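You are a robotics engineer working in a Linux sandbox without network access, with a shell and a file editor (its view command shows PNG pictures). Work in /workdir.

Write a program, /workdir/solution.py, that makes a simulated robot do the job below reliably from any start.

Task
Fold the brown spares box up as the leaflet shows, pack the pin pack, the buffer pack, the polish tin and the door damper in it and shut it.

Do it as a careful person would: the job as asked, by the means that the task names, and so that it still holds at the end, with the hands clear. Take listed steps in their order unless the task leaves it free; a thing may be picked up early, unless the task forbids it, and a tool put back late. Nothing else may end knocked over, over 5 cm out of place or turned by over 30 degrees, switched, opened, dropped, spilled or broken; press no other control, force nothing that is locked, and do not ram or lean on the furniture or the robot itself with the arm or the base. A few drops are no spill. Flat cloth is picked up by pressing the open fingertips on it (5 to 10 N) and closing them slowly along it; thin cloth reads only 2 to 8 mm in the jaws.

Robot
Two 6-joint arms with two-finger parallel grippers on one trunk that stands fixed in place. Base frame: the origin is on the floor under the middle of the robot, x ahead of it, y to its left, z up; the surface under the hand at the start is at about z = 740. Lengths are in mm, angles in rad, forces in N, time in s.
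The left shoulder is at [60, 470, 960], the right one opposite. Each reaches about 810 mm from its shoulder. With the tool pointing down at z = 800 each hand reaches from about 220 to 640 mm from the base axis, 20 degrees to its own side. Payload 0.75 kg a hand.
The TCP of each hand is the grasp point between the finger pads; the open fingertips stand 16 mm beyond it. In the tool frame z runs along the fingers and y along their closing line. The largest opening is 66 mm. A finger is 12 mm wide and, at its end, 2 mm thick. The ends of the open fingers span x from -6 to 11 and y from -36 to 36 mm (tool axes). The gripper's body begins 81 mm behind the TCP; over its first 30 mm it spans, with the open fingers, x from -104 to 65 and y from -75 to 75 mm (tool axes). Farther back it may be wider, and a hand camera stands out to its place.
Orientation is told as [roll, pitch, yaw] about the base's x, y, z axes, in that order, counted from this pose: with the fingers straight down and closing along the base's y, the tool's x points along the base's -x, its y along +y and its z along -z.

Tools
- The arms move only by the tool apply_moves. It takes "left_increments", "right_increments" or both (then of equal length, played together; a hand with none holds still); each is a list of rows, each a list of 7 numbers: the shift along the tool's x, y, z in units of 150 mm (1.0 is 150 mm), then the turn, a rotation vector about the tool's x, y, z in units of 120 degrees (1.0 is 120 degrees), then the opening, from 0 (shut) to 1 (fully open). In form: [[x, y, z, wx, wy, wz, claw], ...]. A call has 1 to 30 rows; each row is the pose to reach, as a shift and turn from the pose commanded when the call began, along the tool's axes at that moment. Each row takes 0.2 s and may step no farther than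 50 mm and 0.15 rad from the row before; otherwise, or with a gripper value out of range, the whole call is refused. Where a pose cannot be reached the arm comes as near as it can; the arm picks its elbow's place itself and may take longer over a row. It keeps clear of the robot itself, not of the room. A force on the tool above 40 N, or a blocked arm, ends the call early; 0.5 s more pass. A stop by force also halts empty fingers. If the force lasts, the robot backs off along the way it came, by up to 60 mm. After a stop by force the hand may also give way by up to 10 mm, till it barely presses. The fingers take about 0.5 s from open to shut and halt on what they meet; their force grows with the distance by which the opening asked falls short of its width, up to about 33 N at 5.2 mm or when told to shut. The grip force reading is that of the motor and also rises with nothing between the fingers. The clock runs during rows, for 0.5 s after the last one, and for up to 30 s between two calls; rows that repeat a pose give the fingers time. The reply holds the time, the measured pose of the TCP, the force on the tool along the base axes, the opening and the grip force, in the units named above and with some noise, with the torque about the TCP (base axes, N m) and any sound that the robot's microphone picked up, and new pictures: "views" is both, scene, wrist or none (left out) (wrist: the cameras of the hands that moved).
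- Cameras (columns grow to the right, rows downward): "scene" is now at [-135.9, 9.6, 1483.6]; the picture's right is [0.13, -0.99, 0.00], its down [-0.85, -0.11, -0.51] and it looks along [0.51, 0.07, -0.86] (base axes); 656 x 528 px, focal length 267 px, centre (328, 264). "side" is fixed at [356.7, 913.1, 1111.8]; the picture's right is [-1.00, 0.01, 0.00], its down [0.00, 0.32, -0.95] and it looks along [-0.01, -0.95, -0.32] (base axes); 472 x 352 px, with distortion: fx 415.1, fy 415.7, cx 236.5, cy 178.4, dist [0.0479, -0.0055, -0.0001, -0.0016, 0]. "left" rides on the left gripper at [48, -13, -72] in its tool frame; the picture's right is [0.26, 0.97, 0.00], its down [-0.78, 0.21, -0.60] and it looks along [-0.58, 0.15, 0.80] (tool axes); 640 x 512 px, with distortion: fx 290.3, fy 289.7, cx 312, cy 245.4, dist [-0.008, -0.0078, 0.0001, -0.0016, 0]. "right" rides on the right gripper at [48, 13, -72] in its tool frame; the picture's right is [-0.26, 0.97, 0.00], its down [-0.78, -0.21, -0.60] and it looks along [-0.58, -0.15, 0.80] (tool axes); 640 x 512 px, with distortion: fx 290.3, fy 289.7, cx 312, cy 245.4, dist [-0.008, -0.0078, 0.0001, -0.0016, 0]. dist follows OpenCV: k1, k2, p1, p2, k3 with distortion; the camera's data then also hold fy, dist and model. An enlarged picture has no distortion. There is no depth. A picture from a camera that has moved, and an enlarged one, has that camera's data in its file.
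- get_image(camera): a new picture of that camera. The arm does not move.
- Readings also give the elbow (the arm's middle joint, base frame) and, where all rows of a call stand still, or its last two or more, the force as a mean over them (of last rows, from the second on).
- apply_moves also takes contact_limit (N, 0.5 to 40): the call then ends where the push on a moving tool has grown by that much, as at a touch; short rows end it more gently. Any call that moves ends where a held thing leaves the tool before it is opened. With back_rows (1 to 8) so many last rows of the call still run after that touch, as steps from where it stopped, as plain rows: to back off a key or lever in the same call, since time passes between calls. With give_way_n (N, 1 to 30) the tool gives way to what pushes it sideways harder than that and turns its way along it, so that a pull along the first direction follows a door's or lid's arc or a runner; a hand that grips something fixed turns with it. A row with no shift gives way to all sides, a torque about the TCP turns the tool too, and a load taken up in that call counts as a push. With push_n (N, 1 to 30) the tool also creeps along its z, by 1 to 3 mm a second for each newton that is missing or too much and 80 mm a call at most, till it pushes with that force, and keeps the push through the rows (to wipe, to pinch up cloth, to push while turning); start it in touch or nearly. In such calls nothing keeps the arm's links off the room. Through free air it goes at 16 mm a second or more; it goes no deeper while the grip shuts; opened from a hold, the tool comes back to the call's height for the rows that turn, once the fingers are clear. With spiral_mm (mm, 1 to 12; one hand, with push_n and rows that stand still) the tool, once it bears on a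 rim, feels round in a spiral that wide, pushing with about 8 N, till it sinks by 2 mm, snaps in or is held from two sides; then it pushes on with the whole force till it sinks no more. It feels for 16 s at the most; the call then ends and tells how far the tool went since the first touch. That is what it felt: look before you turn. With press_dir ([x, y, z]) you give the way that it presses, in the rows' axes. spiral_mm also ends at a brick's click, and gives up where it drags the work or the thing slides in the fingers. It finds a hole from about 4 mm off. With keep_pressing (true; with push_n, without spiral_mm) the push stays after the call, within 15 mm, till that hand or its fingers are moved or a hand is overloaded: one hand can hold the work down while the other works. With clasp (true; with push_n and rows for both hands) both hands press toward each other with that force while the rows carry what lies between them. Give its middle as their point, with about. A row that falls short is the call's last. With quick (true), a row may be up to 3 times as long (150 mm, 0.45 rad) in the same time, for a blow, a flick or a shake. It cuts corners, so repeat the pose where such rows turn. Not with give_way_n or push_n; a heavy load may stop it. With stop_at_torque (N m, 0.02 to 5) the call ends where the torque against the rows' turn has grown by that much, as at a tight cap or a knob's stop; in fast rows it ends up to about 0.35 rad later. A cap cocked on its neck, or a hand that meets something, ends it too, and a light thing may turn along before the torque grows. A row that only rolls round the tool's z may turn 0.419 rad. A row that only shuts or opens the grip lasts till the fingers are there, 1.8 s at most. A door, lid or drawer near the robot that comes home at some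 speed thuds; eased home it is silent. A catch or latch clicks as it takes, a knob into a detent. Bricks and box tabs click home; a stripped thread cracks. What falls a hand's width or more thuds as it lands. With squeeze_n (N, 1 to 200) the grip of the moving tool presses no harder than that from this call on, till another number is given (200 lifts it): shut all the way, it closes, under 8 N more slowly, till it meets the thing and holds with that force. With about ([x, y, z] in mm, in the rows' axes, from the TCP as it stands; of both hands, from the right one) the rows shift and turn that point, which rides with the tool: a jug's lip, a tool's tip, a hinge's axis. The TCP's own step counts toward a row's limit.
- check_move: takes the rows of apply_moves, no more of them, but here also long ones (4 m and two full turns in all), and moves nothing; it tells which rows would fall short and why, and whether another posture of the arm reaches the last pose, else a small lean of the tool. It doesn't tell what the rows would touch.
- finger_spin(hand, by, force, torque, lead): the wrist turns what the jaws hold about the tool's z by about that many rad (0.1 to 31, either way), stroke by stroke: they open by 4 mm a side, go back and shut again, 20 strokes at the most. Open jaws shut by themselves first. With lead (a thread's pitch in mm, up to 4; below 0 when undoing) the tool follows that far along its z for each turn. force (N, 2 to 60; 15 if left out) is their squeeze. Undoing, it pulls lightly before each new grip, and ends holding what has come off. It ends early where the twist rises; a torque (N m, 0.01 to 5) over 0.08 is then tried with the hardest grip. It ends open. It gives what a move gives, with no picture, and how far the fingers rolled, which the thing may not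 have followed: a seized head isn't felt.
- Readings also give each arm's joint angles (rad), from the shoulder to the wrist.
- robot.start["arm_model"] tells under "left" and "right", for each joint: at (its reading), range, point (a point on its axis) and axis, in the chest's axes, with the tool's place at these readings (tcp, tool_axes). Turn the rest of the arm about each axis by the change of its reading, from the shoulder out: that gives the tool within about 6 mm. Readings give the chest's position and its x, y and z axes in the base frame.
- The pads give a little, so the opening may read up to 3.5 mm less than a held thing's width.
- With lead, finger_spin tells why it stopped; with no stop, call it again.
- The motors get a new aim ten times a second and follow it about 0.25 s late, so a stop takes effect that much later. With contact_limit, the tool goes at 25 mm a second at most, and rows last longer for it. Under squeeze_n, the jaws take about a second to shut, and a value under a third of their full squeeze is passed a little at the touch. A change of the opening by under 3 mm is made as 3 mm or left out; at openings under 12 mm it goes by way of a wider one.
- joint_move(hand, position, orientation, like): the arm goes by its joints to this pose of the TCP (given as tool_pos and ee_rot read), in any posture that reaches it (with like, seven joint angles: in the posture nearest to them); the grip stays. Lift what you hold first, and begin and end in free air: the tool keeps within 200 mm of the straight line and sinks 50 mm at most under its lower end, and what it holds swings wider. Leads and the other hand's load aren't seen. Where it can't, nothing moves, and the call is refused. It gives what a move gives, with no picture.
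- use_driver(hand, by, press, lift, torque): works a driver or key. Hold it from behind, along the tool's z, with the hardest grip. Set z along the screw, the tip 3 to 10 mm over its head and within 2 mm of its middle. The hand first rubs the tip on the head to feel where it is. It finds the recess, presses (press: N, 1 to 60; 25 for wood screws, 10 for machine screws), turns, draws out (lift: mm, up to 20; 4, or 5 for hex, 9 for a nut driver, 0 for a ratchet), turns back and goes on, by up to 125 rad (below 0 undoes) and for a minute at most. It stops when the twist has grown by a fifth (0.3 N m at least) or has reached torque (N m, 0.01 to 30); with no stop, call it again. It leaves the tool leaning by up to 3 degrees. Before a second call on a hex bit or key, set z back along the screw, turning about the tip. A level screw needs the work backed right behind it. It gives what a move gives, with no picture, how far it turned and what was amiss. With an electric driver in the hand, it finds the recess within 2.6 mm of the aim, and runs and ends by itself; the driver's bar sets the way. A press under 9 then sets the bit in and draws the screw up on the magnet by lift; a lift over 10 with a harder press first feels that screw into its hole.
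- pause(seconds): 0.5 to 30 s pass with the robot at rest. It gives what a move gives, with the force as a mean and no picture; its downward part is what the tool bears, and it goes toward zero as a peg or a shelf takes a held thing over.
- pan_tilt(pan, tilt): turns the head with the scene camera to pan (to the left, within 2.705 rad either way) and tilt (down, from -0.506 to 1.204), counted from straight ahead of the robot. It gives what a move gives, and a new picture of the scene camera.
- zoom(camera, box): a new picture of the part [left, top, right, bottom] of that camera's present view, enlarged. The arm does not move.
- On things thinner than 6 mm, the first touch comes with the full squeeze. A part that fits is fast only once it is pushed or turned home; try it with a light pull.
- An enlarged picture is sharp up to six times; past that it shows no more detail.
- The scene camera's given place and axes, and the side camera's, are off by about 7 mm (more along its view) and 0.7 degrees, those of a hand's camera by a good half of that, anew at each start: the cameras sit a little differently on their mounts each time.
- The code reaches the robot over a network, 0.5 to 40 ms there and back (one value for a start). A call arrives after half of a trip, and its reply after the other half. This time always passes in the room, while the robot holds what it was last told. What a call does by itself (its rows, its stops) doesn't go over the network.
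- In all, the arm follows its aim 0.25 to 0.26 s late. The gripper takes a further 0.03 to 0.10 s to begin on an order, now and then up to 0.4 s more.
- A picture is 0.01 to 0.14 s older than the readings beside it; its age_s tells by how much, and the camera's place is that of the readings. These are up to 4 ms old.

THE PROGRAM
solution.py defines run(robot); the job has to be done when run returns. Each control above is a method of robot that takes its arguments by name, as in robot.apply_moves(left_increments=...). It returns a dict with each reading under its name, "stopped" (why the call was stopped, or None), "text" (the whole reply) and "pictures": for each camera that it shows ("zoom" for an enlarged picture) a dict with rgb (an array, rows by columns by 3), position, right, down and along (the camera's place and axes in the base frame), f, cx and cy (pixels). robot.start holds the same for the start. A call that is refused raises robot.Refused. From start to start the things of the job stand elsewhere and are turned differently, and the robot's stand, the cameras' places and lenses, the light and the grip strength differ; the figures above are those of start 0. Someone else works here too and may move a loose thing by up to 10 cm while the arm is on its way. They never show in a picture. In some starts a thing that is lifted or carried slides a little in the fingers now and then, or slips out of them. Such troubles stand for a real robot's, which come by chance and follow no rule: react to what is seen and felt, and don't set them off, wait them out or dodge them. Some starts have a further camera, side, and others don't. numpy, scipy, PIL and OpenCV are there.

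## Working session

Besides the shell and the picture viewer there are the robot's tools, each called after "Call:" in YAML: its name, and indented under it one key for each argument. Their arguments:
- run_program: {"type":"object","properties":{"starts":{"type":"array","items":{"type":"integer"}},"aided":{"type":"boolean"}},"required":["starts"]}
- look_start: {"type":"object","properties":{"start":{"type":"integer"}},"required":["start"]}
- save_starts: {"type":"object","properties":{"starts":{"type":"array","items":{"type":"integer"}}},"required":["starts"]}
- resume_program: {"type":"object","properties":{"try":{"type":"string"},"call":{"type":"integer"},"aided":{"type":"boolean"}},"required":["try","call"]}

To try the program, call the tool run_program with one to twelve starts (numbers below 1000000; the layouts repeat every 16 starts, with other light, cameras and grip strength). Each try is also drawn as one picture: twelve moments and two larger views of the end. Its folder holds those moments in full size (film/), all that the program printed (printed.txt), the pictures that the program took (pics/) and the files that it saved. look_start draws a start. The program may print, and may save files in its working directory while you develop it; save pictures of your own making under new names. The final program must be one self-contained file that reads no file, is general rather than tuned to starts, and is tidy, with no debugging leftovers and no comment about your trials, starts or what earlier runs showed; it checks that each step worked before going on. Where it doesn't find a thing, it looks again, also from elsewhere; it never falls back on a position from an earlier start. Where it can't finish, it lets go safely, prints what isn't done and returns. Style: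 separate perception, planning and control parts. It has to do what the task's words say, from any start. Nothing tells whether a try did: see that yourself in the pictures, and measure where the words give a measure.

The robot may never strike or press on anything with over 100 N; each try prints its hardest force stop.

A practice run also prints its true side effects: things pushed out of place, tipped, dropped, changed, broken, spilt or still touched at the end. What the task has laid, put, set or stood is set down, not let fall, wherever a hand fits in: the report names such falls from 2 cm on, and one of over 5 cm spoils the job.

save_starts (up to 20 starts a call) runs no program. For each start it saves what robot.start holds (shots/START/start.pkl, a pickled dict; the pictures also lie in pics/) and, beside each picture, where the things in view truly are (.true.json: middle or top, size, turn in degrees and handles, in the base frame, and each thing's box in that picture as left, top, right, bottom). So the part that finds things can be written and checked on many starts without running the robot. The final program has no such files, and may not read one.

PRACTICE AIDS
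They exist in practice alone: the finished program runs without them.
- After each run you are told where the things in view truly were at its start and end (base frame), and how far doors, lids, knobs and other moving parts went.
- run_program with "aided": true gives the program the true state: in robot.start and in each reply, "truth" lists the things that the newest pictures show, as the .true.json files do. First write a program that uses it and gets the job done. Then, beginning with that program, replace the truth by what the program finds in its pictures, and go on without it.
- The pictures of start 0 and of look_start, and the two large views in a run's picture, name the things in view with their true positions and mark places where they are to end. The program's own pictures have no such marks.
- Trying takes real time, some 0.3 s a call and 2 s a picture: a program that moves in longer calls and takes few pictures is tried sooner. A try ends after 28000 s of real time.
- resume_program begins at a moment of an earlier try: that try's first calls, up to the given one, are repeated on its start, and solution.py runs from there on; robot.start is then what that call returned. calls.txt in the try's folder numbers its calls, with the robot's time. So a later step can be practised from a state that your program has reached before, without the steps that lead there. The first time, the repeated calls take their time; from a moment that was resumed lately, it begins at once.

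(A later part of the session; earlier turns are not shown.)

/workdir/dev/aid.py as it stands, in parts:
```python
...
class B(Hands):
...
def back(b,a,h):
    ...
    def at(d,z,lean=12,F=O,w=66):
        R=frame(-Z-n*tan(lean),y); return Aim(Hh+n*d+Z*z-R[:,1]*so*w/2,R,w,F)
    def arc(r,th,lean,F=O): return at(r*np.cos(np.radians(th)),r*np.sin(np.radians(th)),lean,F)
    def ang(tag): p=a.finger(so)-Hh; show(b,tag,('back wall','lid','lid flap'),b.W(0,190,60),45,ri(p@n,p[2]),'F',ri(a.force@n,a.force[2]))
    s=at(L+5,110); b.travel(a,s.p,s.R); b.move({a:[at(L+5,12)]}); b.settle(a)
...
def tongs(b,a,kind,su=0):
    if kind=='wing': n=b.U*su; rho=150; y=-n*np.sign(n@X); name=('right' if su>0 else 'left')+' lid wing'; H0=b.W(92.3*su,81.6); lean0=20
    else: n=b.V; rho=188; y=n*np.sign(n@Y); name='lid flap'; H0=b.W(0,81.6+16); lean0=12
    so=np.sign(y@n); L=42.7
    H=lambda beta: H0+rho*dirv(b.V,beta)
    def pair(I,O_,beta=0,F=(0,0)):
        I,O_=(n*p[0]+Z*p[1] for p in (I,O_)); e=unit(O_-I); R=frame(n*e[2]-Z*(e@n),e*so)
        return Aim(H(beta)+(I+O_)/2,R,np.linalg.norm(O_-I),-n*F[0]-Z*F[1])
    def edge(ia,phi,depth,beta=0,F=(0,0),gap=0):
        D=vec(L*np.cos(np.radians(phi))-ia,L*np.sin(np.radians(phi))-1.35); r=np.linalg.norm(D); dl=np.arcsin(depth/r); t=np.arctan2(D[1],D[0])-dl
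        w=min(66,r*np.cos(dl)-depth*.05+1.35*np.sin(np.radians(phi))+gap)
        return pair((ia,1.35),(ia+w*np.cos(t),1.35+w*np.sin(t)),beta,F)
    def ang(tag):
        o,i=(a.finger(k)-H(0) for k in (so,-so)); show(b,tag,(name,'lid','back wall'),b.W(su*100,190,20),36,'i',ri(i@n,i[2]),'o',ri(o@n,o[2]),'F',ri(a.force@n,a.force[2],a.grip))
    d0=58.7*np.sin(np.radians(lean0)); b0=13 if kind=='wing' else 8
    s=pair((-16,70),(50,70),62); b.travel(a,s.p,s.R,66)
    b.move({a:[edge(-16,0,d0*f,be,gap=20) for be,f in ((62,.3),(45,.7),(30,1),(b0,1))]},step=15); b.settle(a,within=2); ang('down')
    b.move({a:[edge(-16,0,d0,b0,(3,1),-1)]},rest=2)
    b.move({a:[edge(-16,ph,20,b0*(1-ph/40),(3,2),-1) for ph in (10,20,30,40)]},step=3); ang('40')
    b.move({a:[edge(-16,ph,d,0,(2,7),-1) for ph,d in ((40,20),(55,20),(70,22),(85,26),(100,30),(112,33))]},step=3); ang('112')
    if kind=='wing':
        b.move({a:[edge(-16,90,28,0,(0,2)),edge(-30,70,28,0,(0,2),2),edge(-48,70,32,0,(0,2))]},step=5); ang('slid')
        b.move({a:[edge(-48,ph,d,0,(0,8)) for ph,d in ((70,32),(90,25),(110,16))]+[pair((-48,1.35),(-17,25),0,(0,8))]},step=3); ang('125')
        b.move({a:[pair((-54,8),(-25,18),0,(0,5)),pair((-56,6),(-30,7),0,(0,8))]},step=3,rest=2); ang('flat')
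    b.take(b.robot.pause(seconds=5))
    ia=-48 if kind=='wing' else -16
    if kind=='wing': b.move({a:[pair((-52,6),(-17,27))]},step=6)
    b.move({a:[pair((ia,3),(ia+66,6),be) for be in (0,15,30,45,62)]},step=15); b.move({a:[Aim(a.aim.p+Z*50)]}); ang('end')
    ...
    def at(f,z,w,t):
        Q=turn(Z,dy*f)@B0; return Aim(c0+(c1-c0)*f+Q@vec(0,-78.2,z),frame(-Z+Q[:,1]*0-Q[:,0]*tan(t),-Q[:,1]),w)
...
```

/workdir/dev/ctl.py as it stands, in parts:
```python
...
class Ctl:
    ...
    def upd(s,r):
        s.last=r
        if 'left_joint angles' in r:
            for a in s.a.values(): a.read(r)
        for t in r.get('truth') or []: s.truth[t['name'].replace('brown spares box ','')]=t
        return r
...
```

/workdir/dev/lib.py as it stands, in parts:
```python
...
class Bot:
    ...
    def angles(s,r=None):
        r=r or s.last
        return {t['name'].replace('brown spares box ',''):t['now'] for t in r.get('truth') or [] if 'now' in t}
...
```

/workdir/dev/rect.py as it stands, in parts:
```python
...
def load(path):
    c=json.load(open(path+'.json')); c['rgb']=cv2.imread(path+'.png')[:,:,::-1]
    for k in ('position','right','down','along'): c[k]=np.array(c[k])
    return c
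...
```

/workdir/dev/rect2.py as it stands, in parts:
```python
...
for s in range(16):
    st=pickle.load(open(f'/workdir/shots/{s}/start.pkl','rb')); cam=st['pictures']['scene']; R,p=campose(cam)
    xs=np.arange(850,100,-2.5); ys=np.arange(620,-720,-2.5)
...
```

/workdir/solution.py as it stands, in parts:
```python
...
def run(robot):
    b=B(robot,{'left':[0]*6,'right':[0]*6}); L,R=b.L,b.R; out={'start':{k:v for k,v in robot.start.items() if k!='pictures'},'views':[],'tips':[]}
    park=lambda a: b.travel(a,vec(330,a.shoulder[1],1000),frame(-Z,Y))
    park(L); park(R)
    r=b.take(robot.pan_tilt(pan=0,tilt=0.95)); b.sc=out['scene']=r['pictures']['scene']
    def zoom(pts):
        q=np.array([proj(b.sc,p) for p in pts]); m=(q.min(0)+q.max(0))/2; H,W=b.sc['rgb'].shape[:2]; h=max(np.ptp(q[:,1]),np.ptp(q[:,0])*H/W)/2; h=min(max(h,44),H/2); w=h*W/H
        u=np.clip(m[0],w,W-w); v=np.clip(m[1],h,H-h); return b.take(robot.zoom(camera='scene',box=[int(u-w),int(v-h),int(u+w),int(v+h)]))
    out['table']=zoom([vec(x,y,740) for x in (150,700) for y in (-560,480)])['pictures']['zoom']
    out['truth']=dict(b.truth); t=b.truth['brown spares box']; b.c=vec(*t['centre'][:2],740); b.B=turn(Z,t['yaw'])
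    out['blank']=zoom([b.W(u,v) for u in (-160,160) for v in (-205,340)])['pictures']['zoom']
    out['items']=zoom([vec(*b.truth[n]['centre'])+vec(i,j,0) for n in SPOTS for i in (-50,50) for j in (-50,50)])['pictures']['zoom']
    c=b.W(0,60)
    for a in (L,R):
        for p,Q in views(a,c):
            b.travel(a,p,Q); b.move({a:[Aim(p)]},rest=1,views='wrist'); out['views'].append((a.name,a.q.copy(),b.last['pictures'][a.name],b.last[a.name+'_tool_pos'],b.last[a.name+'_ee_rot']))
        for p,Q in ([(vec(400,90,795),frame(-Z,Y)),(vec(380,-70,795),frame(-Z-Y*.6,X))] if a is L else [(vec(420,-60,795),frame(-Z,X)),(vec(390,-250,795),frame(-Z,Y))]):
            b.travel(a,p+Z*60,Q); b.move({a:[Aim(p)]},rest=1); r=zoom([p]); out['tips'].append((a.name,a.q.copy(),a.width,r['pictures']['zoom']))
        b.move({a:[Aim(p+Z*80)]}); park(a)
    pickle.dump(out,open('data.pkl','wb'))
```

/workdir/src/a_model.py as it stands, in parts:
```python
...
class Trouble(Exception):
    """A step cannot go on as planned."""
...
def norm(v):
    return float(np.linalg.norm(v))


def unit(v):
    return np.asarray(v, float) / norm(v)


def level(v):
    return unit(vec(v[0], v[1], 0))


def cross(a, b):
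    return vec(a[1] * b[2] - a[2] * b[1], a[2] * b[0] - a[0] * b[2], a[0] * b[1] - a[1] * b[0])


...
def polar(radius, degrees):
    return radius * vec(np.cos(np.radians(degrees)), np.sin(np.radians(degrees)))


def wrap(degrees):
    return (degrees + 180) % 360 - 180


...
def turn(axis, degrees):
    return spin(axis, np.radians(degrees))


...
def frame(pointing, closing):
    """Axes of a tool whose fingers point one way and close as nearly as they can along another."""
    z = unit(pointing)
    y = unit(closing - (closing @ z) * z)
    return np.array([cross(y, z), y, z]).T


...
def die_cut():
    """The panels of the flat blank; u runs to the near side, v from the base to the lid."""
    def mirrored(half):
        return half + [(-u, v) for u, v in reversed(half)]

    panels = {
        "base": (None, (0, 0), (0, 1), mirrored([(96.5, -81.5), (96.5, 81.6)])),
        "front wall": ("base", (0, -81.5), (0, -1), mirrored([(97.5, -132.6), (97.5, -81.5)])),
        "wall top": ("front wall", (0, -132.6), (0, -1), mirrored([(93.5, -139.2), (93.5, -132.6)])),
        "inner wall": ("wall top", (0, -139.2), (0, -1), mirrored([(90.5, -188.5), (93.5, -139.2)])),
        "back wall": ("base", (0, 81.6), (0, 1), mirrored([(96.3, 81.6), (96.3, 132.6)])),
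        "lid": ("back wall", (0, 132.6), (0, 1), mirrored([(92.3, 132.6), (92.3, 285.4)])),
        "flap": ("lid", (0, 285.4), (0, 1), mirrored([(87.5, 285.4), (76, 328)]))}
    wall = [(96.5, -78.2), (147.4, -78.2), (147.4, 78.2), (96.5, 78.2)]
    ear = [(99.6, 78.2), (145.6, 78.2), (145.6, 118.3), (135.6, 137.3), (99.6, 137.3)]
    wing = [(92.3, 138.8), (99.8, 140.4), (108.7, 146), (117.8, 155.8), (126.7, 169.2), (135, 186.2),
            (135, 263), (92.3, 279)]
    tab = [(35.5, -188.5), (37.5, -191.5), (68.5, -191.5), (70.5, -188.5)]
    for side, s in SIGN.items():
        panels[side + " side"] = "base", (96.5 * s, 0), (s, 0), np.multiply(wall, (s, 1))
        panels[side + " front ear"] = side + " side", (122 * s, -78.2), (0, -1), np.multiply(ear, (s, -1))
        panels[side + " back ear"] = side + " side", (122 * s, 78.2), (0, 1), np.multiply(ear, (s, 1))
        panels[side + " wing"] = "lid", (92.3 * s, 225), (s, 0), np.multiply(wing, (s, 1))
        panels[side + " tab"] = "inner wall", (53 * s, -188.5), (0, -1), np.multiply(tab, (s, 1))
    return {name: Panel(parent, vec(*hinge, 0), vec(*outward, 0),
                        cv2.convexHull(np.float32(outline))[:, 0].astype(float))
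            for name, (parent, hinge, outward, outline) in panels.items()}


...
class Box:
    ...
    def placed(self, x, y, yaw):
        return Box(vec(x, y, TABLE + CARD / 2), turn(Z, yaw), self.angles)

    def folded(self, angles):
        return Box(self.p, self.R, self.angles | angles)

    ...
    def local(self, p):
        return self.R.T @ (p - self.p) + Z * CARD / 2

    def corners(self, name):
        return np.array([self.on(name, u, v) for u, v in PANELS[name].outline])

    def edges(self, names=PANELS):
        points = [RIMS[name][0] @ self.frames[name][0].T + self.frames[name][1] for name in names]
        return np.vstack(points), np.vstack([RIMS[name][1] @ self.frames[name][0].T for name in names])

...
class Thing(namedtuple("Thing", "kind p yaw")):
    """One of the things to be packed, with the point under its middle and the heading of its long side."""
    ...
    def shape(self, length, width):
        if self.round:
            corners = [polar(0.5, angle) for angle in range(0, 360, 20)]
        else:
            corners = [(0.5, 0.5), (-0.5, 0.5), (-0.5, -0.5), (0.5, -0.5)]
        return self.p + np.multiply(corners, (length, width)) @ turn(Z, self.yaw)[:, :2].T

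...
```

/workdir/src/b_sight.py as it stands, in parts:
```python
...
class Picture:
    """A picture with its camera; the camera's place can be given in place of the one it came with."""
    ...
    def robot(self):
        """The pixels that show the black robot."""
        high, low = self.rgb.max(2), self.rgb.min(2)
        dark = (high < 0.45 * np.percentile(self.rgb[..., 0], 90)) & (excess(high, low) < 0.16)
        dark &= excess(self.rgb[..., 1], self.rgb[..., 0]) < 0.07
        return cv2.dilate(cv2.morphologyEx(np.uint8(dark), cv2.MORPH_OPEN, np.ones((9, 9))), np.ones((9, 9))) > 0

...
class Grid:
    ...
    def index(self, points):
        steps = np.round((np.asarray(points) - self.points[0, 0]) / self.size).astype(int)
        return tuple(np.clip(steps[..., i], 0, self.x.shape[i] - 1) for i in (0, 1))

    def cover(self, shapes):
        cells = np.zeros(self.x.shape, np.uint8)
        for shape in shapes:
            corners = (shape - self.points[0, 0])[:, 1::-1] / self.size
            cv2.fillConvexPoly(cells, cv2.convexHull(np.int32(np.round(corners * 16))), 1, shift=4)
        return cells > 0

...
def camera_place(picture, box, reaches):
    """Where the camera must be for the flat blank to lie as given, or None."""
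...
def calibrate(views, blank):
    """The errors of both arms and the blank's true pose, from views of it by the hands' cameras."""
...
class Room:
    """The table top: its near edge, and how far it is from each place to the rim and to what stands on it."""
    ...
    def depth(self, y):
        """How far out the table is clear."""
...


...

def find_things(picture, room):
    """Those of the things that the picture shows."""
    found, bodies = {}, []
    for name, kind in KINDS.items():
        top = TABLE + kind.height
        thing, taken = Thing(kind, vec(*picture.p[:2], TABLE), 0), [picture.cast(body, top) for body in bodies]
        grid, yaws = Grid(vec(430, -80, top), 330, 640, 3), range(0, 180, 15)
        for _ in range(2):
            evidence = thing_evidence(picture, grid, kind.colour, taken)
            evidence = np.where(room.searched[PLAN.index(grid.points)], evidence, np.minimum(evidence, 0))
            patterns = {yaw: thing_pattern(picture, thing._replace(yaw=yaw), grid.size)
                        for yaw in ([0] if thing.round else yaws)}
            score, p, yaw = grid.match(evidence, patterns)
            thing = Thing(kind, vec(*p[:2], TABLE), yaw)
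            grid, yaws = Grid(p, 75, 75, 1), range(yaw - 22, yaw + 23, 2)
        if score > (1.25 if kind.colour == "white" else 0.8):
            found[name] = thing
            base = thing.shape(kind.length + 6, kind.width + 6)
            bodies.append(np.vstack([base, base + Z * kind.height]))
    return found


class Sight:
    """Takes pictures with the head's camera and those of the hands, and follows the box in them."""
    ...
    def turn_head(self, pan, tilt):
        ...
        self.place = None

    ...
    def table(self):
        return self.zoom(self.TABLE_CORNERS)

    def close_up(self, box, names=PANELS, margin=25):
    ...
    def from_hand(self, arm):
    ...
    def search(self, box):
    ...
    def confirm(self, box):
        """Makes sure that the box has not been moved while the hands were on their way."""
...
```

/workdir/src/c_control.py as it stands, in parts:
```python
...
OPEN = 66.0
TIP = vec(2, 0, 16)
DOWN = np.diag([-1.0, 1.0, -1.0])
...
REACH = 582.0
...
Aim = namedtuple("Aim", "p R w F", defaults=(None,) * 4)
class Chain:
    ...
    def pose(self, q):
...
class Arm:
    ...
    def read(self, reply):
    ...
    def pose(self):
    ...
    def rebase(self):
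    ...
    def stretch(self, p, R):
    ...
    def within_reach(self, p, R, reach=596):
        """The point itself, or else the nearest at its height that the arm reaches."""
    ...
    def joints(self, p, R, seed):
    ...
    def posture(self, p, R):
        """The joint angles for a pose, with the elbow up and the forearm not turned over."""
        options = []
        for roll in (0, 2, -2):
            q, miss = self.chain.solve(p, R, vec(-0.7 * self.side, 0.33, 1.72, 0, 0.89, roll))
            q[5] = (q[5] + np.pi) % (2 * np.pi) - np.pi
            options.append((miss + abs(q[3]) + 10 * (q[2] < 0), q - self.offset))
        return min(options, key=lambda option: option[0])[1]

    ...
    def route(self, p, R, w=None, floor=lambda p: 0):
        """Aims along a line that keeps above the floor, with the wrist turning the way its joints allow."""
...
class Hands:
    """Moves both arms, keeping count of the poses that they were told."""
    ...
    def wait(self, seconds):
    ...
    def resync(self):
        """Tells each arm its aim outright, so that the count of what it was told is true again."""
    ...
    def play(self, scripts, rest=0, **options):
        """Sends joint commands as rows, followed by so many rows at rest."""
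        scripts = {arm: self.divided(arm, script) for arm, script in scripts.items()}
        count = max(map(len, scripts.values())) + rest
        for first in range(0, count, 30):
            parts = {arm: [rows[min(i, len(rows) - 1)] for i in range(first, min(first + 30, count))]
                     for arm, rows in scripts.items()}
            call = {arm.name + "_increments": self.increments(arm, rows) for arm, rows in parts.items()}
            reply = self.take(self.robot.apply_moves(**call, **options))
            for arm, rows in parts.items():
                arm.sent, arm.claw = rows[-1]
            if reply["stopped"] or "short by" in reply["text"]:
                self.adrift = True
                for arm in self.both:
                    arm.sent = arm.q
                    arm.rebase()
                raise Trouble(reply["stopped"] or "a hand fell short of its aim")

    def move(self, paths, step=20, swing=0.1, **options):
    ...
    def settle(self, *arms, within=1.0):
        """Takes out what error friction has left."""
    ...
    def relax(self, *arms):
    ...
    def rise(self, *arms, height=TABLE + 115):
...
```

```bash
cd /workdir; sed -i 's/vec(-0.7 \* self.side, 0.33/vec(0.7, 0.33/' src/c_control.py
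cat > src/d_plan.py <<'E'


# ---------------------------------------------------------------- planning

# The robot's own plate, and the outermost points of a hand in its axes, counted from the fingertips.
PLATE_EDGE, PLATE_TOP = 178, 845
HAND = np.array([(x, y * s, z - back) for s in (1, -1) for back in (0, 45) for x, y, z in
                 ((-106, 30, -112), (63, 25, -97), (25, 75, -97), (-25, 75, -97))], float)

# Where the base is to lie for a step: its y, its best, least and greatest x, how far the table must reach in
# towards the robot from its middle, and how far out a hand needs room beside which v.
Station = namedtuple("Station", "y best least most support room v")
STATIONS = {"far side": Station(-65, 350, 320, 378, 58, 187, 0),
            "near side": Station(-65, 402, 393, 470, 162, 0, 0),
            "near ears": Station(-65, 398, 385, 470, 58, 0, 0),
            "far ears": Station(-65, 388, 330, 412, 58, 166, 0),
            "walls": Station(-65, 390, 330, 425, 58, 0, 0),
            "left packs": Station(40, 365, 335, 385, 58, 0, 0),
            "right packs": Station(-65, 390, 335, 430, 58, 0, 0),
            "far wing": Station(125, 385, 335, 400, 58, 174, 225),
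            "near wing": Station(125, 385, 368, 460, 150, 0, 0),
            "lid": Station(45, 385, 340, 400, 58, 0, 0)}


def workable(arm, room, p, R, reach=REACH):
    """Whether the arm reaches a pose, with its hand clear of the robot's plate and of what stands on the table."""
    hull = p + HAND @ R.T
    if not 240 < arm.stretch(p, R) < reach or np.any((hull[:, 0] < PLATE_EDGE) & (hull[:, 2] < PLATE_TOP)):
        return False
    if room and room.to_standing[PLAN.index(hull - np.outer(hull[:, 2] - TABLE, X / 4))].min() < 6:
        return False
    q = arm.posture(p, R)
    return bool(np.all((q > arm.chain.limits[0] + 0.15) & (q < arm.chain.limits[1] - 0.15)))


def least_tilt(arm, points, axes, least=0):
    """The least tilt at which the tool, turned as axes(tilt) tells, reaches all the points."""
    for tilt in range(least, 50):
        if all(arm.stretch(p, axes(tilt)) < REACH for p in points):
            return tilt
    raise Trouble(f"the {arm.name} hand does not reach the card")


def stance(arm, points, toward, least, across=None):
    """Axes for pressing on the points with fingers that point down and, as far as need be, in a direction."""
    def axes(tilt):
        return frame(toward * tan(tilt) - Z, cross(Z, toward) if across is None else across)

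    return axes(least_tilt(arm, points, axes, least))


def headroom(box):
    """For each place of the fingertips, the height at which the hand clears the box."""
    points = box.edges()[0]

    def floor(p):
        apart = np.linalg.norm(points[:, :2] - p[:2], axis=1)
        return np.max(points[:, 2] + np.interp(apart, (55, 130, 180), (22, -60, -300)))

    return floor


def viewpoints(arm, target):
    """Poses from which a hand's camera sees the target at many turns and tilts of the wrist."""
    ahead = level(target - arm.shoulder)
    sight, camera = unit(vec(-0.5, 0.15 * arm.side, 0.85)), vec(48, -13 * arm.side, -72) - TIP
    for roll, tilt, lean, distance in ((-130, 35, 0, 240), (-90, 10, -15, 240), (-60, 30, 25, 300),
                                       (-20, -10, -20, 230), (20, -10, 20, 330), (60, 30, -25, 300),
                                       (90, 10, 15, 240), (130, 35, 0, 240)):
        R = turn(cross(ahead, Z), tilt) @ turn(ahead, lean) @ turn(Z, roll) @ frame(-Z, cross(Z, ahead))
        p = np.clip(target - R @ (sight * distance + camera), (270, -900, TABLE + 110), (430, 900, 1200))
        inward = level(vec(330, 235 * arm.side, 0) - p)
        for shift in range(0, 400, 10):
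            if workable(arm, None, p + inward * shift, R, 575):
                yield p + inward * shift, R
                break


def lookouts(arm, room):
    """Poses from which a hand's camera searches its half of the table."""
    for y, roll in product((330, 130), (60, 150, -120)):
        p, R = vec(345, y * arm.side, TABLE + 200), turn(Z, roll * -arm.side) @ DOWN
        if workable(arm, room, p, R):
            yield p, R


def station_goal(box, room, station):
    """Where to bring the box for a step, or None if it lies well."""
    model = box.placed(0, station.y, 180)
    points = [*model.edges()[0][::3], *(model.at(-station.room, station.v + v) for v in range(-100, 101, 20))]
    most = min(station.most, *(room.depth(y) - x - 6 for x, y, _ in points))
    least = min(most - 6, max(station.least, room.edge + station.support))
    if least - 4 < box.p[0] < most + 4 and abs(box.p[1] - station.y) < 16 and abs(wrap(box.yaw - 180)) < 3.5:
        return None
    return box.placed(min(max(station.best, least + 4), most - 3), station.y, 180)


def between(box, goal, share):
    return box.placed(*(box.p + (goal.p - box.p) * share)[:2], box.yaw + wrap(goal.yaw - box.yaw) * share)


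def footprint(*boxes):
    return PLAN.cover([box.corners(name) for box in boxes for name in PANELS])


def needed_area(box, goal):
    """The cells that the box sweeps on its way to the goal, and those that the fingers need round it there."""
    swept = footprint(*[between(box, goal, share) for share in np.linspace(0, 1, 12)])
    return (PLAN.distance(swept & ~footprint(box)) < 12) | (PLAN.distance(footprint(goal)) < 28)


def drag_spots(arm, room, box, goal):
    """Where this hand can press on the flat parts of the blank to drag it, the best first."""
    for v, u in sorted(product((-155, -110, -30) if arm.side > 0 else (175, 250, 107), (0, -65, 65)),
                       key=lambda spot: abs(spot[1])):
        points = [end.at(u, v, CARD / 2) for end in (box, goal)]
        farthest = max(points, key=lambda p: norm(p - arm.shoulder))
        for toward in (level(farthest - arm.shoulder), -Y * arm.side):
            try:
                R = stance(arm, [*points, *(p + 60 * Z for p in points)], toward, 5)
            except Trouble:
                continue
            if all(p[0] > room.edge + 12 and workable(arm, room, p, R) for p in points):
                yield (u, v), R


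def plan_drag(arms, room, box, goal):
    """As much of the way as can be done in one go, with each hand's spot and axes."""
    most = min(1, 25 / max(abs(wrap(goal.yaw - box.yaw)), 1))
    for needed, share in product((2, 1), (most, most / 2, most / 4)):
        stage = between(box, goal, share)
        spots = {arm: spot for arm in arms if (spot := next(drag_spots(arm, room, box, stage), None))}
        if len(spots) >= needed:
            return stage, spots
    raise Trouble("the blank is out of reach")


def gap(one, other):
    """The distance between two convex shapes on the table, below 0 where they overlap."""
    directions = np.array([polar(1, angle) for angle in range(0, 360, 5)]).T
    return np.max((one[:, :2] @ directions).min(0) - (other[:, :2] @ directions).max(0))


def tool_for(thing, pitch, roll=0):
    """Axes for holding a thing across its width."""
    return turn(Z, thing.yaw) @ turn(Y, pitch) @ turn(X, roll) @ DOWN


def grip_point(thing):
    return thing.p + Z * 7.5


def grasps(arm, room, thing, others):
    """The ways to take a thing, the best first: its heading in the hand, the pitch and the roll."""
    def cost(option):
        held, pitch, roll = option
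        fingers = Thing(thing.kind._replace(length=0), thing.p, held.yaw).shape(22, thing.kind.width + 46)
        crowding = sum(max(0, 4 - gap(fingers, other.footprint())) for other in others)
        awkward = abs(wrap(held.yaw - np.degrees(np.arctan2(*(thing.p - arm.shoulder)[1::-1]))))
        return abs(pitch) + 2.5 * abs(roll) + 3 * crowding + awkward / 60

    turned = [thing._replace(yaw=thing.yaw + by) for by in range(0, 360, 30 if thing.round else 180)]
    for held, pitch, roll in sorted(product(turned, range(-36, 37, 6), [0] if thing.round else range(-30, 31, 6)),
                                    key=cost):
        if workable(arm, room, grip_point(thing), tool_for(held, pitch, roll), 592):
            yield held, pitch, roll


def plan_carry(arm, room, thing, others, places, steepest):
    """The tool's axes for taking a thing and for setting it at one of the places, and that place; or None."""
    for held, pitch, roll in grasps(arm, room, thing, others):
        if abs(pitch) > steepest or abs(roll) > steepest / 2:
            continue
        take = tool_for(held, pitch, roll)
        for place in places:
            turns = [place._replace(yaw=place.yaw + by) for by in (0, 180)]
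            for laid in sorted(turns, key=lambda option: abs(wrap(option.yaw - held.yaw))):
                if all(workable(arm, room, grip_point(laid) + Z * up, tool_for(laid, pitch), 592) for up in (0, 75)):
                    return take, tool_for(laid, pitch), laid
    return None


def places_aside(arm, room, thing, others, needed):
    """Free places on the table, away from the work, where this hand easily takes the thing again."""
    apart = np.hypot(PLAN.x - arm.shoulder[0], PLAN.y - arm.shoulder[1])
    crowd = np.minimum(PLAN.distance(PLAN.cover([other.footprint() for other in others])), 70)
    good = ((room.to_rim > 45) & (room.to_standing > 90) & (PLAN.distance(needed) > 45) & (crowd > 48)
            & (PLAN.x > 295) & (apart < 560) & ((PLAN.y > 215) if arm.side > 0 else (PLAN.y < -500)))
    cost = np.linalg.norm(PLAN.points - thing.p, axis=2) - 6 * crowd
    for p in PLAN.points[good][np.argsort(cost[good])][:200:40]:
        yield Thing(thing.kind, p, np.degrees(np.arctan2(*(p - arm.shoulder)[1::-1])))


def lies_inside(box, thing):
    """Whether a thing lies in the box, clear of where the wings and the flap come down."""
    u, v, _ = np.array([box.local(p) for p in thing.shape(thing.kind.length, thing.kind.width)]).T
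    return np.abs(u).max() < 84 and v.min() > -67 and v.max() < 78


def places_inside(box, thing, others):
    """The thing's own place in the box or, if another thing is in the way, the nearest free ones."""
    u0, v0, heading = thing.kind.place
    options = [(u0, v0, heading), *product(range(-42, 43, 14), range(-34, 43, 15), (0, 90))]
    places = [Thing(thing.kind, box.at(u, v, CARD), box.yaw + 90 + by)
              for u, v, by in sorted(options, key=lambda option: np.hypot(option[0] - u0, option[1] - v0))]
    return [place for place in places if lies_inside(box, place)
            and all(gap(place.footprint(), other.footprint()) > 2 for other in others)][:1]


class Section:
    """The upright plane across a hinge, in which d runs outward from the hinge and z up from the table."""

    def __init__(self, origin, outward, closing):
        self.origin, self.n = origin, outward
        self.outer = np.sign(outward @ closing)
        self.slant = ZERO

    def axes(self, lean):
        return frame(self.slant - Z - self.n * tan(lean), self.n * self.outer)

    def slanted(self, arm, d, lean):
        """Slants the tool along the hinge as far as the arm needs to reach d."""
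        along = cross(Z, self.n)
        along *= np.sign(along @ (self.origin - arm.shoulder))
        self.slant = along * tan(least_tilt(arm, [self.origin + self.n * d],
                                            lambda tilt: frame(along * tan(tilt) - Z - self.n * tan(lean),
                                                               self.n * self.outer)))
        return self

    def aim(self, d, z, lean, w=OPEN, push=(0, 0), finger=1):
        """Puts the outer finger (1), the inner one (-1) or the point between them (0) at d and z."""
        R = self.axes(lean)
        p = self.origin + self.n * d + Z * z - R[:, 1] * self.outer * finger * w / 2
        return Aim(p, R, w, self.n * push[0] + Z * push[1])

    def outer_finger(self, arm):
        p, R = arm.pose()
        p = p + R[:, 1] * self.outer * arm.width / 2 - self.origin
        return vec(p @ self.n, p[2])
E
cat > src/e_job.py <<'E'


# ---------------------------------------------------------------- the job

# The outer finger's way while it drags a panel up by its edge: d and z in panel lengths, and the share of its push.
LIFT = ((1, 0, 1), (0.95, 0.25, 0.9), (0.83, 0.5, 0.8), (0.62, 0.68, 0.6), (0.35, 0.8, 0.45))
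# The inner finger's way as it rolls the inner wall over: d, z, the lean, the opening and the push.
ROLL = ((-16, 95, 23, 60, (-5, -2)), (-30, 86, 23, 60, (-4, -4)), (-38, 74, 20, 66, (-2, -5)),
        (-40, 62, 16, 66, (0, -6)), (-40, 50, 12, 66, (2, -7)), (-38, 39, 8, 56, (3, -7)),
        (-34, 29, 4, 46, (4, -6)), (-28, 19, 0, 36, (3, -3)), (-26, 12, 0, 34, (0, 0)), (-26, 5, 0, 34, (0, 0)))
FULL_GRIP, LIGHT_GRIP = 200, 10


class Job:
    """The steps of the job, and what is known of the table."""

    def __init__(self, robot):
        self.robot = robot
        self.hands = Hands(robot)
        self.left, self.right = self.hands.both
        self.sight = Sight(self.hands)
        self.box = self.room = None
        self.things = {}
        self.locked = False

    def steps(self):
        return [("find the blank and the things", self.survey),
                ("fold the sides up", self.fold_sides),
                ("fold the ears in", self.fold_ears),
                ("roll the front wall in", self.fold_front),
                ("fold the back wall up", self.fold_back),
                ("pack the things", self.pack),
                ("fold the flap and the wings in", self.fold_lid),
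                ("shut the lid", self.shut)]

    def persist(self, done, action, changed=None, tries=3):
        """Repeats an action until a new look shows that it has worked."""
        reason = "it did not work"
        for _ in range(tries):
            if done():
                return
            try:
                action()
            except Trouble as trouble:
                reason = str(trouble)
            self.withdraw()
            self.box = self.sight.follow(self.box, changed)
        if not done():
            raise Trouble(reason)

    def angle(self, name):
        return self.box.angles[name]

    # Moving about

    def travel(self, aims):
        floor = headroom(self.box) if self.box else lambda p: 0
        self.hands.move({arm: arm.route(*aim[:3], floor) for arm, aim in aims.items()}, step=45, swing=0.14)

    def withdraw(self):
        """Lets go of the card and takes both hands out of the camera's way."""
        hands = self.hands
        for _ in range(3):
            try:
                hands.relax(*hands.both)
                holding = {arm: [Aim(w=min(OPEN, arm.width + 14))] for arm in hands.both
                           if arm.claw < arm.width - 1.5}
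                if holding:
                    hands.move(holding, rest=2)
                hands.rise(*hands.both)
                self.travel({arm: Aim(vec(330, 470 * arm.side, TABLE + 260), DOWN) for arm in hands.both})
                break
            except Trouble:
                continue
        if hands.adrift:
            hands.resync()

    def press(self, arm, point, R, force):
        """Holds the card down with the shut fingertips."""
        self.travel({arm: Aim(point + Z * 70, R, 0)})
        self.sight.confirm(self.box)
        self.hands.move({arm: [Aim(point + Z * 12)]})
        self.touch_down({arm: point}, force)

    def touch_down(self, points, force):
        self.hands.settle(*points, within=2)
        self.hands.move({arm: [Aim(p), Aim(F=-4 * Z)] for arm, p in points.items()}, step=4, rest=2)
        for arm in points:
            self.hands.bear(arm, force)

    # Looking round

    def survey(self):
        self.withdraw()
        for pan, tilt in ((0, 0.95), (0, 0.95), (0.25, 1.05), (-0.25, 1.05)):
            try:
                return self.take_bearings(pan, tilt)
            except Trouble as trouble:
                reason = str(trouble)
                self.withdraw()
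        raise Trouble(reason)

    def take_bearings(self, pan, tilt):
        """Uses the flat blank as a target that ties both arms and all cameras together."""
        sight = self.sight
        sight.turn_head(pan, tilt)
        before = sight.follow(sight.search(FLAT.placed(400, -60, 180)))
        views = []
        for arm in self.hands.both:
            for p, R in viewpoints(arm, before.at(0, 60)):
                self.travel({arm: Aim(p, R, OPEN)})
                self.hands.move({arm: [Aim()]}, rest=1)
                reply = self.hands.take(self.robot.get_image(camera=arm.name))
                views.append((arm, arm.q, Picture(reply["pictures"][arm.name])))
            self.withdraw()
        sight.confirm(before)
        errors, blank = calibrate(views, before)
        sight.place = camera_place(sight.close_up(before), blank, (25, 16, 10, 6, 4, 3, 3))
        if not sight.place:
            raise Trouble("the head's camera does not make out the blank")
        for arm in self.hands.both:
            arm.errors = errors[arm.name]
            arm.rebase()
        self.box, self.room = blank, Room(sight.table(), blank)
        self.find(KINDS)

    def find(self, wanted=()):
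        """Brings the things' places up to date, and searches with the hands for a wanted one that is hidden."""
        seen = find_things(self.sight.table(), self.room)
        if any(name not in seen for name in wanted):
            seen |= find_things(self.sight.close_up(self.box, ["base"], 70), self.room)
        for arm in self.hands.both:
            if all(name in seen for name in wanted):
                break
            for p, R in lookouts(arm, self.room):
                self.travel({arm: Aim(p, R, OPEN)})
                self.hands.move({arm: [Aim()]}, rest=1)
                seen = find_things(self.sight.from_hand(arm), self.room) | seen
                if all(name in seen for name in wanted):
                    break
            self.withdraw()
        self.things |= seen
        missing = [name for name in wanted if name not in seen]
        if missing:
            raise Trouble(f"the {missing[0]} is not to be seen")

    def others(self, name):
        return [thing for other, thing in self.things.items() if other != name]

    def packed(self, name):
        return self.locked and lies_inside(self.box, self.things[name])

    # Moving the box and the things

    def bring(self, station):
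        """Clears the way and brings the box to where the hands can do a step."""
        for _ in range(9):
            goal = station_goal(self.box, self.room, STATIONS[station])
            needed = needed_area(self.box, goal or self.box)
            if not all(map(self.packed, KINDS)):
                self.find()
            in_the_way = [name for name, thing in self.things.items()
                          if not self.packed(name) and (needed & PLAN.cover([thing.footprint()])).any()]
            if not goal and not in_the_way:
                return self.box
            try:
                if in_the_way:
                    self.set_aside(in_the_way[0], needed)
                elif self.locked:
                    self.tow(goal)
                else:
                    self.drag(goal)
            except Trouble:
                pass
            self.withdraw()
            self.box = self.sight.follow(self.box)
        raise Trouble("the box could not be brought within reach")

    def drag(self, goal):
        """Slides the blank under the fingertips of both hands."""
        box, force = self.box, 9
        stage, spots = plan_drag(self.hands.both, self.room, box, goal)
        starts = {arm: box.at(*spot, CARD / 2) for arm, (spot, _) in spots.items()}
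        self.travel({arm: Aim(starts[arm] + Z * 70, R, 0) for arm, (_, R) in spots.items()})
        self.sight.confirm(box)
        self.hands.move({arm: [Aim(p + Z * 12)] for arm, p in starts.items()})
        self.touch_down(starts, force)
        count = int(max(norm(stage.at(*spot) - box.at(*spot)) for spot, _ in spots.values()) / 8) + 2
        paths = {}
        for arm, (spot, _) in spots.items():
            way = [between(box, stage, share).at(*spot) - box.at(*spot) for share in np.linspace(0, 1, count)]
            paths[arm] = [Aim(arm.aim.p + shift, F=force * (0.55 * unit(step + 1e-6 * X) - Z))
                          for shift, step in zip(way, np.gradient(way, axis=0))]
        self.hands.move(paths, step=10, rest=2)

    def tow(self, goal):
        """Slides the box by its front wall."""
        hands, arm, box = self.hands, self.left, self.box

        def axes(end, tilt):
            return frame(-Z - end.U * tan(tilt), -end.V)

        tilt = max(least_tilt(arm, [end.at(0, -78.2, z) for z in (32, 90)], lambda tilt: axes(end, tilt))
                   for end in (box, goal))
        self.travel({arm: Aim(box.at(0, -78.2, 90), axes(box, tilt), 30)})
        self.sight.confirm(box)
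        hands.settle(arm, within=2)
        hands.move({arm: [Aim(box.at(0, -78.2, 34))]})
        hands.settle(arm, within=2)
        hands.move({arm: [Aim(w=0)]}, rest=3, squeeze_n=FULL_GRIP)
        if not 4 < arm.width < 14:
            raise Trouble("the fingers missed the front wall")
        hands.move({arm: [Aim(goal.at(0, -78.2, 34), axes(goal, tilt))]}, step=14)
        hands.settle(arm, within=2)

    def set_aside(self, name, needed):
        thing, others = self.things[name], self.others(name)
        for arm in self.hands.both:
            plan = plan_carry(arm, self.room, thing, others,
                              list(places_aside(arm, self.room, thing, others, needed)), 60)
            if plan:
                return self.carry(arm, name, *plan, height=42)
        raise Trouble(f"the {name} is out of reach")

    def carry(self, arm, name, take, lay, place, height):
        """Takes a thing, carries it with the fingertips at that height and sets it down."""
        hands, thing = self.hands, self.things[name]
        opening = min(OPEN, thing.kind.width + 24)
        self.travel({arm: Aim(arm.within_reach(thing.p + Z * 80, take), take, opening)})
        hands.move({arm: [Aim()]}, rest=1)
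        seen = (find_things(self.sight.from_hand(arm), self.room).get(name)
                or find_things(self.sight.zoom([thing.p]), self.room).get(name))
        twist = 0 if not seen or thing.round else wrap(2 * (seen.yaw - thing.yaw)) / 2
        if not seen or norm(seen.p - thing.p) > 12 or abs(twist) > 12:
            self.withdraw()
            self.find([name])
            raise Trouble(f"the {name} has moved")
        take = turn(Z, twist) @ take
        point = grip_point(seen) + Z * max(0, abs(take[2, 1]) * opening / 2 - 4)
        hands.move({arm: [Aim(point + Z * 25, take)]})
        hands.settle(arm, within=1.5)
        hands.move({arm: [Aim(point)]}, step=10)
        hands.settle(arm, within=1.5)
        hands.move({arm: [Aim(w=0)]}, rest=7, squeeze_n=LIGHT_GRIP)
        if abs(arm.width - thing.kind.width) > 9:
            raise Trouble(f"the fingers missed the {name}")
        goal = grip_point(place) + Z * (point - grip_point(seen))[2]
        over_box = headroom(self.box) if height > 60 else lambda p: 0
        try:
            hands.move({arm: [Aim(arm.within_reach(vec(*point[:2], TABLE + height), take))]}, step=15)
            hands.move({arm: arm.route(vec(*goal[:2], TABLE + height), lay,
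                                       floor=lambda p: max(over_box(p), TABLE + height))}, step=40, swing=0.14)
            hands.move({arm: [Aim(goal + Z * 8)]}, step=12)
            hands.settle(arm, within=1.5)
            hands.move({arm: [Aim(goal - Z * 1.5)]}, step=4, rest=1)
        except Trouble:
            self.set_down(arm)
            raise
        hands.move({arm: [Aim(w=min(OPEN, arm.width + 10))]}, rest=3)
        self.things[name] = place
        hands.rise(arm, height=TABLE + 85)

    def set_down(self, arm):
        """Lowers what is still held onto whatever is beneath."""
        if arm.width > 10:
            self.hands.move({arm: [Aim(vec(*arm.aim.p[:2], TABLE + 7))]}, step=8, contact_limit=12)

    # Folding

    def lean_on(self, holder, push):
        """The holding hand's push, with a level part that takes up that of the other hand."""
        return [Aim(F=Z * holder.aim.F[2] + push)]

    def catch_edge(self, arm, holder, cut, length, lean, push):
        """Sets the outer finger on the table and presses it against a panel's edge; tells where it finds them."""
        hands = self.hands
        hands.settle(arm)
        hands.move({arm: [cut.aim(length + 5, -1.5, lean), Aim(F=-3 * Z)]}, step=4, rest=2)
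        hands.bear(arm, 5, tries=2)
        z = cut.outer_finger(arm)[1]
        hands.move({arm: [cut.aim(length, z, lean, push=(0, -5)), cut.aim(length, z, lean, push=(-push, -4))],
                    holder: self.lean_on(holder, cut.n * push * 0.6)}, step=3, rest=2)
        return vec(cut.outer_finger(arm)[0] - length, z)

    def ease_off(self, arm, holder):
        self.hands.move({arm: [Aim(F=ZERO)], holder: self.lean_on(holder, ZERO)})
        arm.rebase()

    def raise_panel(self, arm, holder, cut, angle, length, lean, pushes):
        """Drags a panel up by its edge; a flat one is first bent a little, so that the finger gets under it."""
        hands = self.hands
        self.travel({arm: cut.aim(length + 5, 110, lean)})
        if angle > 16:
            hands.move({arm: [cut.aim(*(polar(length, angle) + (8, -14)), lean)]})
            hands.settle(arm, within=2)
            hands.move({arm: [cut.aim(*(polar(length, a) - (3, 14)), lean, push=(-4, 1))
                              for a in np.linspace(angle, max(angle, 70), 5)]}, step=4)
            return
        hands.move({arm: [cut.aim(length + 5, 12, lean)]})
        found = self.catch_edge(arm, holder, cut, length, lean, pushes[0])
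        hands.move({arm: [cut.aim(*(found + polar(length, a)), lean, push=(-pushes[0], up))
                          for a, up in ((0, 1), (8, 2), (16, 1), (24, 0), (31, -1))]}, step=3)
        self.ease_off(arm, holder)
        hands.move({arm: [Aim(arm.aim.p + Z * 8), cut.aim(length + 9, length * 0.65, lean),
                          cut.aim(length + 5, 12, lean)]}, step=10)
        found = self.catch_edge(arm, holder, cut, length, lean, pushes[1])
        hands.move({arm: [cut.aim(*(found + vec(d, z) * length), lean, push=(-pushes[1] * share, 0))
                          for d, z, share in LIFT]}, step=3 + length / 80)

    def crease(self, name, cut, length, top, seconds, leans=(6, 6)):
        """Folds a panel past upright with the right hand, so that it stays about upright when it springs back."""
        hands, arm, holder = self.hands, self.right, self.left
        radius, force = length - 8, 7.8

        def arc(angle, w, push=0.0):
            return cut.aim(*polar(radius, angle), np.interp(angle, (80, 125), leans), w, polar(push, angle + 90))

        cut.slanted(arm, length - 25, leans[0])
        self.raise_panel(arm, holder, cut, self.angle(name), length, leans[0], (16, 16))
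        hands.move({arm: [arc(90, OPEN, force), arc(min(top, 112), 50, force)],
                    holder: self.lean_on(holder, cut.n * force * 0.6)}, step=5)
        last = 0
        for _ in range(8):
            now = np.degrees(np.arctan2(*cut.outer_finger(arm)[::-1])) % 360 + 1
            if now > top - 3 or norm(arm.force) > 27:
                break
            force, last = min(force + 4 * (now < last + 8), 22), now
            hands.move({arm: [arc(min(top, now + 17), 32, force)],
                        holder: self.lean_on(holder, cut.n * min(12, 0.7 * polar(force, now)[1]))}, step=5, rest=2)
        if seconds:
            hands.wait(seconds)
        hands.move({arm: [arc(angle, 32) for angle in (150, 125, 100, 80, 60) if angle < top],
                    holder: self.lean_on(holder, ZERO)}, step=6)
        hands.rise(arm)

    def fold_sides(self):
        for side in ("far", "near"):
            self.persist(lambda: self.angle(side + " side") > 64, lambda: self.fold_side(side), {side + " side": 120})

    def fold_side(self, side):
        box, s = self.bring(side + " side"), SIGN[side]
        point = box.at(-38 * s, -18, CARD / 2)
        toward = -Y if side == "near" else level(point - self.left.shoulder)
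        self.press(self.left, point, stance(self.left, [point, point + Z * 70], toward, 25), 18)
        self.crease(side + " side", Section(box.at(96.5 * s, 0), box.U * s, X), 51, 140, 6)

    def fold_ears(self):
        for side, (end, least) in product(("near", "far"), (("front", 58), ("back", 72))):
            name = f"{side} {end} ear"
            self.persist(lambda: self.angle(name) > least, lambda: self.fold_ear(side, end), {name: 125})

    def ear_aims(self, arm, side):
        """Aims at this hand's end of a side wall: d of the inner finger from the wall, e along the wall."""
        box = self.box
        corner = box.at(96.5 * SIGN[side], -78.2 * arm.side)
        inward, along = -box.U * SIGN[side], box.V * arm.side

        def axes(tilt):
            return frame(along * tan(tilt) - Z, -inward * np.sign(inward @ X) * arm.side)

        tilt = least_tilt(arm, [corner + inward * 15 + along * e + Z * z for e, z in ((40, 30), (24, 100))], axes, 22)
        return tilt, lambda d, e, w, z=30: Aim(corner + inward * (d - w / 2) + along * e + Z * z, axes(tilt), w)

    def fold_ear(self, side, end):
        """One hand grips the side wall; the other sweeps the ear round and pinches it towards the wall."""
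        hands = self.hands
        self.bring(side + " ears")
        arm, holder = hands.both if end == "front" else hands.both[::-1]
        (_, at), (tilt, grip) = self.ear_aims(arm, side), self.ear_aims(holder, side)
        e = 22 + 24 * tan(tilt + 20) if end == "back" else 32
        self.travel({arm: at(-20, -34, 4, 100), holder: grip(17, e, 44, 100)})
        self.sight.confirm(self.box)
        hands.move({holder: [grip(17, e, 44, 27)]})
        hands.settle(holder)
        hands.move({holder: [grip(0, e, 0, 27)]}, rest=3, squeeze_n=FULL_GRIP)
        if holder.width < 0.8:
            raise Trouble("the fingers missed the side wall")
        hands.move({arm: [at(-20, -34, 4)]})
        hands.settle(arm, within=2)
        hands.move({arm: [at(10, -36, 30), at(27, -22, 50), at(33, 0, 54), at(31, 28, 44)]}, step=6)
        d = (26 if end == "front" else 18) - 6 * (self.angle(f"{side} {end} ear") > 35)
        hands.move({arm: [at(d + 3, 30, d + 6), at(d, 30, d + 2)]}, step=3, rest=3)
        hands.wait(4)
        hands.move({arm: [at(28, 28, 36), at(30, 27, 42, 100)]}, step=10)
        hands.move({holder: [grip(12, e, 24, 27), grip(12, e - 6, 24, 100)]})

    def fold_front(self):
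        self.persist(lambda: self.locked, self.roll_front_wall,
                     {"front wall": 95, "wall top": 100, "inner wall": 100})

    def roll_front_wall(self):
        """Raises the front wall, rolls the inner wall over the ears and presses its tabs into their slots."""
        hands, arm, holder = self.hands, self.left, self.right
        box, clicks = self.bring("walls"), hands.clicks
        point = box.at(0, 52, CARD / 2)
        self.press(holder, point, stance(holder, [point], -box.V, 42), 18)
        cut = Section(box.at(0, -81.5), -box.V, Y)
        self.raise_panel(arm, holder, cut, self.angle("front wall"), 107, 12, (14, 10))
        hands.move({arm: [cut.aim(11, 91, 12, push=(-4, 0))]}, step=5)
        hands.move({arm: [cut.aim(100, 85, 12)], holder: self.lean_on(holder, ZERO)})
        hands.move({arm: [cut.aim(100, 125, 12), *(cut.aim(100, z, 23, 30, finger=-1) for z in (125, 60))]})
        hands.move({arm: [cut.aim(70, 66, 23, 40, (-2, 2), -1), cut.aim(40, 88, 23, 50, (-3, 2), -1),
                          cut.aim(2, 98, 23, 60, (-4, 0), -1)]}, step=6)
        for aim in ROLL:
            hands.move({arm: [cut.aim(*aim, finger=-1)]}, step=4, rest=1)
            if abs(arm.force[2]) > 24:
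                raise Trouble("the inner wall sticks")
        hands.settle(arm)
        for squeeze, pull in ((15, 0), (22, 0), (FULL_GRIP, 0), (FULL_GRIP, 8), (FULL_GRIP, 14)):
            hands.move({arm: [cut.aim(-6, 5, 0, 0, (pull, 0))]}, rest=6, squeeze_n=squeeze)
            if arm.width < 11:
                break
        hands.move({arm: [Aim(w=40, F=ZERO)]}, rest=2)
        hands.rise(arm)
        point = box.at(0, -77, 54)
        self.travel({arm: Aim(point + Z * 45, stance(arm, [point, point + Z * 45], box.V, 5), 0)})
        hands.move({arm: [Aim(point + Z * 10)]})
        self.touch_down({arm: point}, 16)
        if hands.clicks == clicks:
            hands.bear(arm, 24)
        if hands.clicks > clicks:
            self.locked = True
            self.box = box.folded(LOCKED | {"near side": 89, "far side": 89})

    def fold_back(self):
        self.persist(lambda: self.angle("back wall") > 14, self.raise_back_wall, {"back wall": 90, "lid": 60})

    def raise_back_wall(self):
        hands, arm, holder, length = self.hands, self.right, self.left, 246.4
        box = self.bring("walls")
        point = box.at(30, -35, CARD / 2)
        self.press(holder, point, stance(holder, [point, point + Z * 70], box.V, 5, cross(box.V, Z)), 16)
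        cut = Section(box.at(-30, 81.6), box.V, Y)
        self.travel({arm: cut.aim(length + 5, 110, 12)})
        hands.move({arm: [cut.aim(length + 5, 12, 12)]})
        found = self.catch_edge(arm, holder, cut, length, 12, 14)
        hands.move({arm: [cut.aim(*(found + polar(length, a)), 12, push=polar(2, a + 90) - polar(14, a))
                          for a in (0, 4, 8, 14, 20)]}, step=6)
        self.ease_off(arm, holder)
        hands.move({arm: [cut.aim(length + 15, 90, 12), cut.aim(length + 15, 8, 40)]})
        self.swing_up(cut, length, 198, 103, rest=2)

    def swing_up(self, cut, length, radius, top, rest):
        """Gets the outer finger under the lid's raised edge, swings the lid up and lets it back."""
        hands, arm = self.hands, self.right
        hands.settle(arm, within=2)
        hands.move({arm: [cut.aim(length - 10, 4, 40),
                          *(cut.aim(*(polar(length, a) - polar(length - radius + more, 47)), 40)
                            for a, more in ((11, 7), (20, 5), (33, 3), (47, 0)))]}, step=10)
        hands.move({arm: [cut.aim(*polar(radius, a), lean) for a, lean in ((58, 35), (70, 30), (85, 22), (top, 21))]},
                   step=12, rest=rest)
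        hands.move({arm: [cut.aim(*polar(radius + more, a), lean) for more, a, lean in
                          ((13, 80, 22), (11, 65, 30), (8, 50, 35), (18, 38, 40), (290 - radius, 35, 40))]})

    # Packing

    def pack(self):
        self.find(KINDS)
        reason = "it did not work"
        for _ in range(4 * len(KINDS)):
            waiting = [name for name in KINDS if not self.packed(name)]
            if not waiting:
                return
            try:
                self.pack_one(min(waiting, key=self.left_takes))
            except Trouble as trouble:
                reason = str(trouble)
            self.withdraw()
            self.box = self.sight.follow(self.box)
            self.find(KINDS)
        raise Trouble(reason)

    def left_takes(self, name):
        thing = self.things[name]
        return thing.p[1] > -20 or next(grasps(self.right, self.room, thing, []), None) is None

    def pack_one(self, name):
        arm = self.left if self.left_takes(name) else self.right
        box = self.bring(arm.name + " packs")
        thing, others = self.things[name], self.others(name)
        plan = plan_carry(arm, self.room, thing, others, places_inside(box, thing, others), 24 if arm.side > 0 else 48)
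        if plan:
            self.carry(arm, name, *plan, height=82)
        else:
            self.set_aside(name, needed_area(box, box))

    # The lid

    def fold_lid(self):
        lying = {"back wall": 60, "lid": 40}
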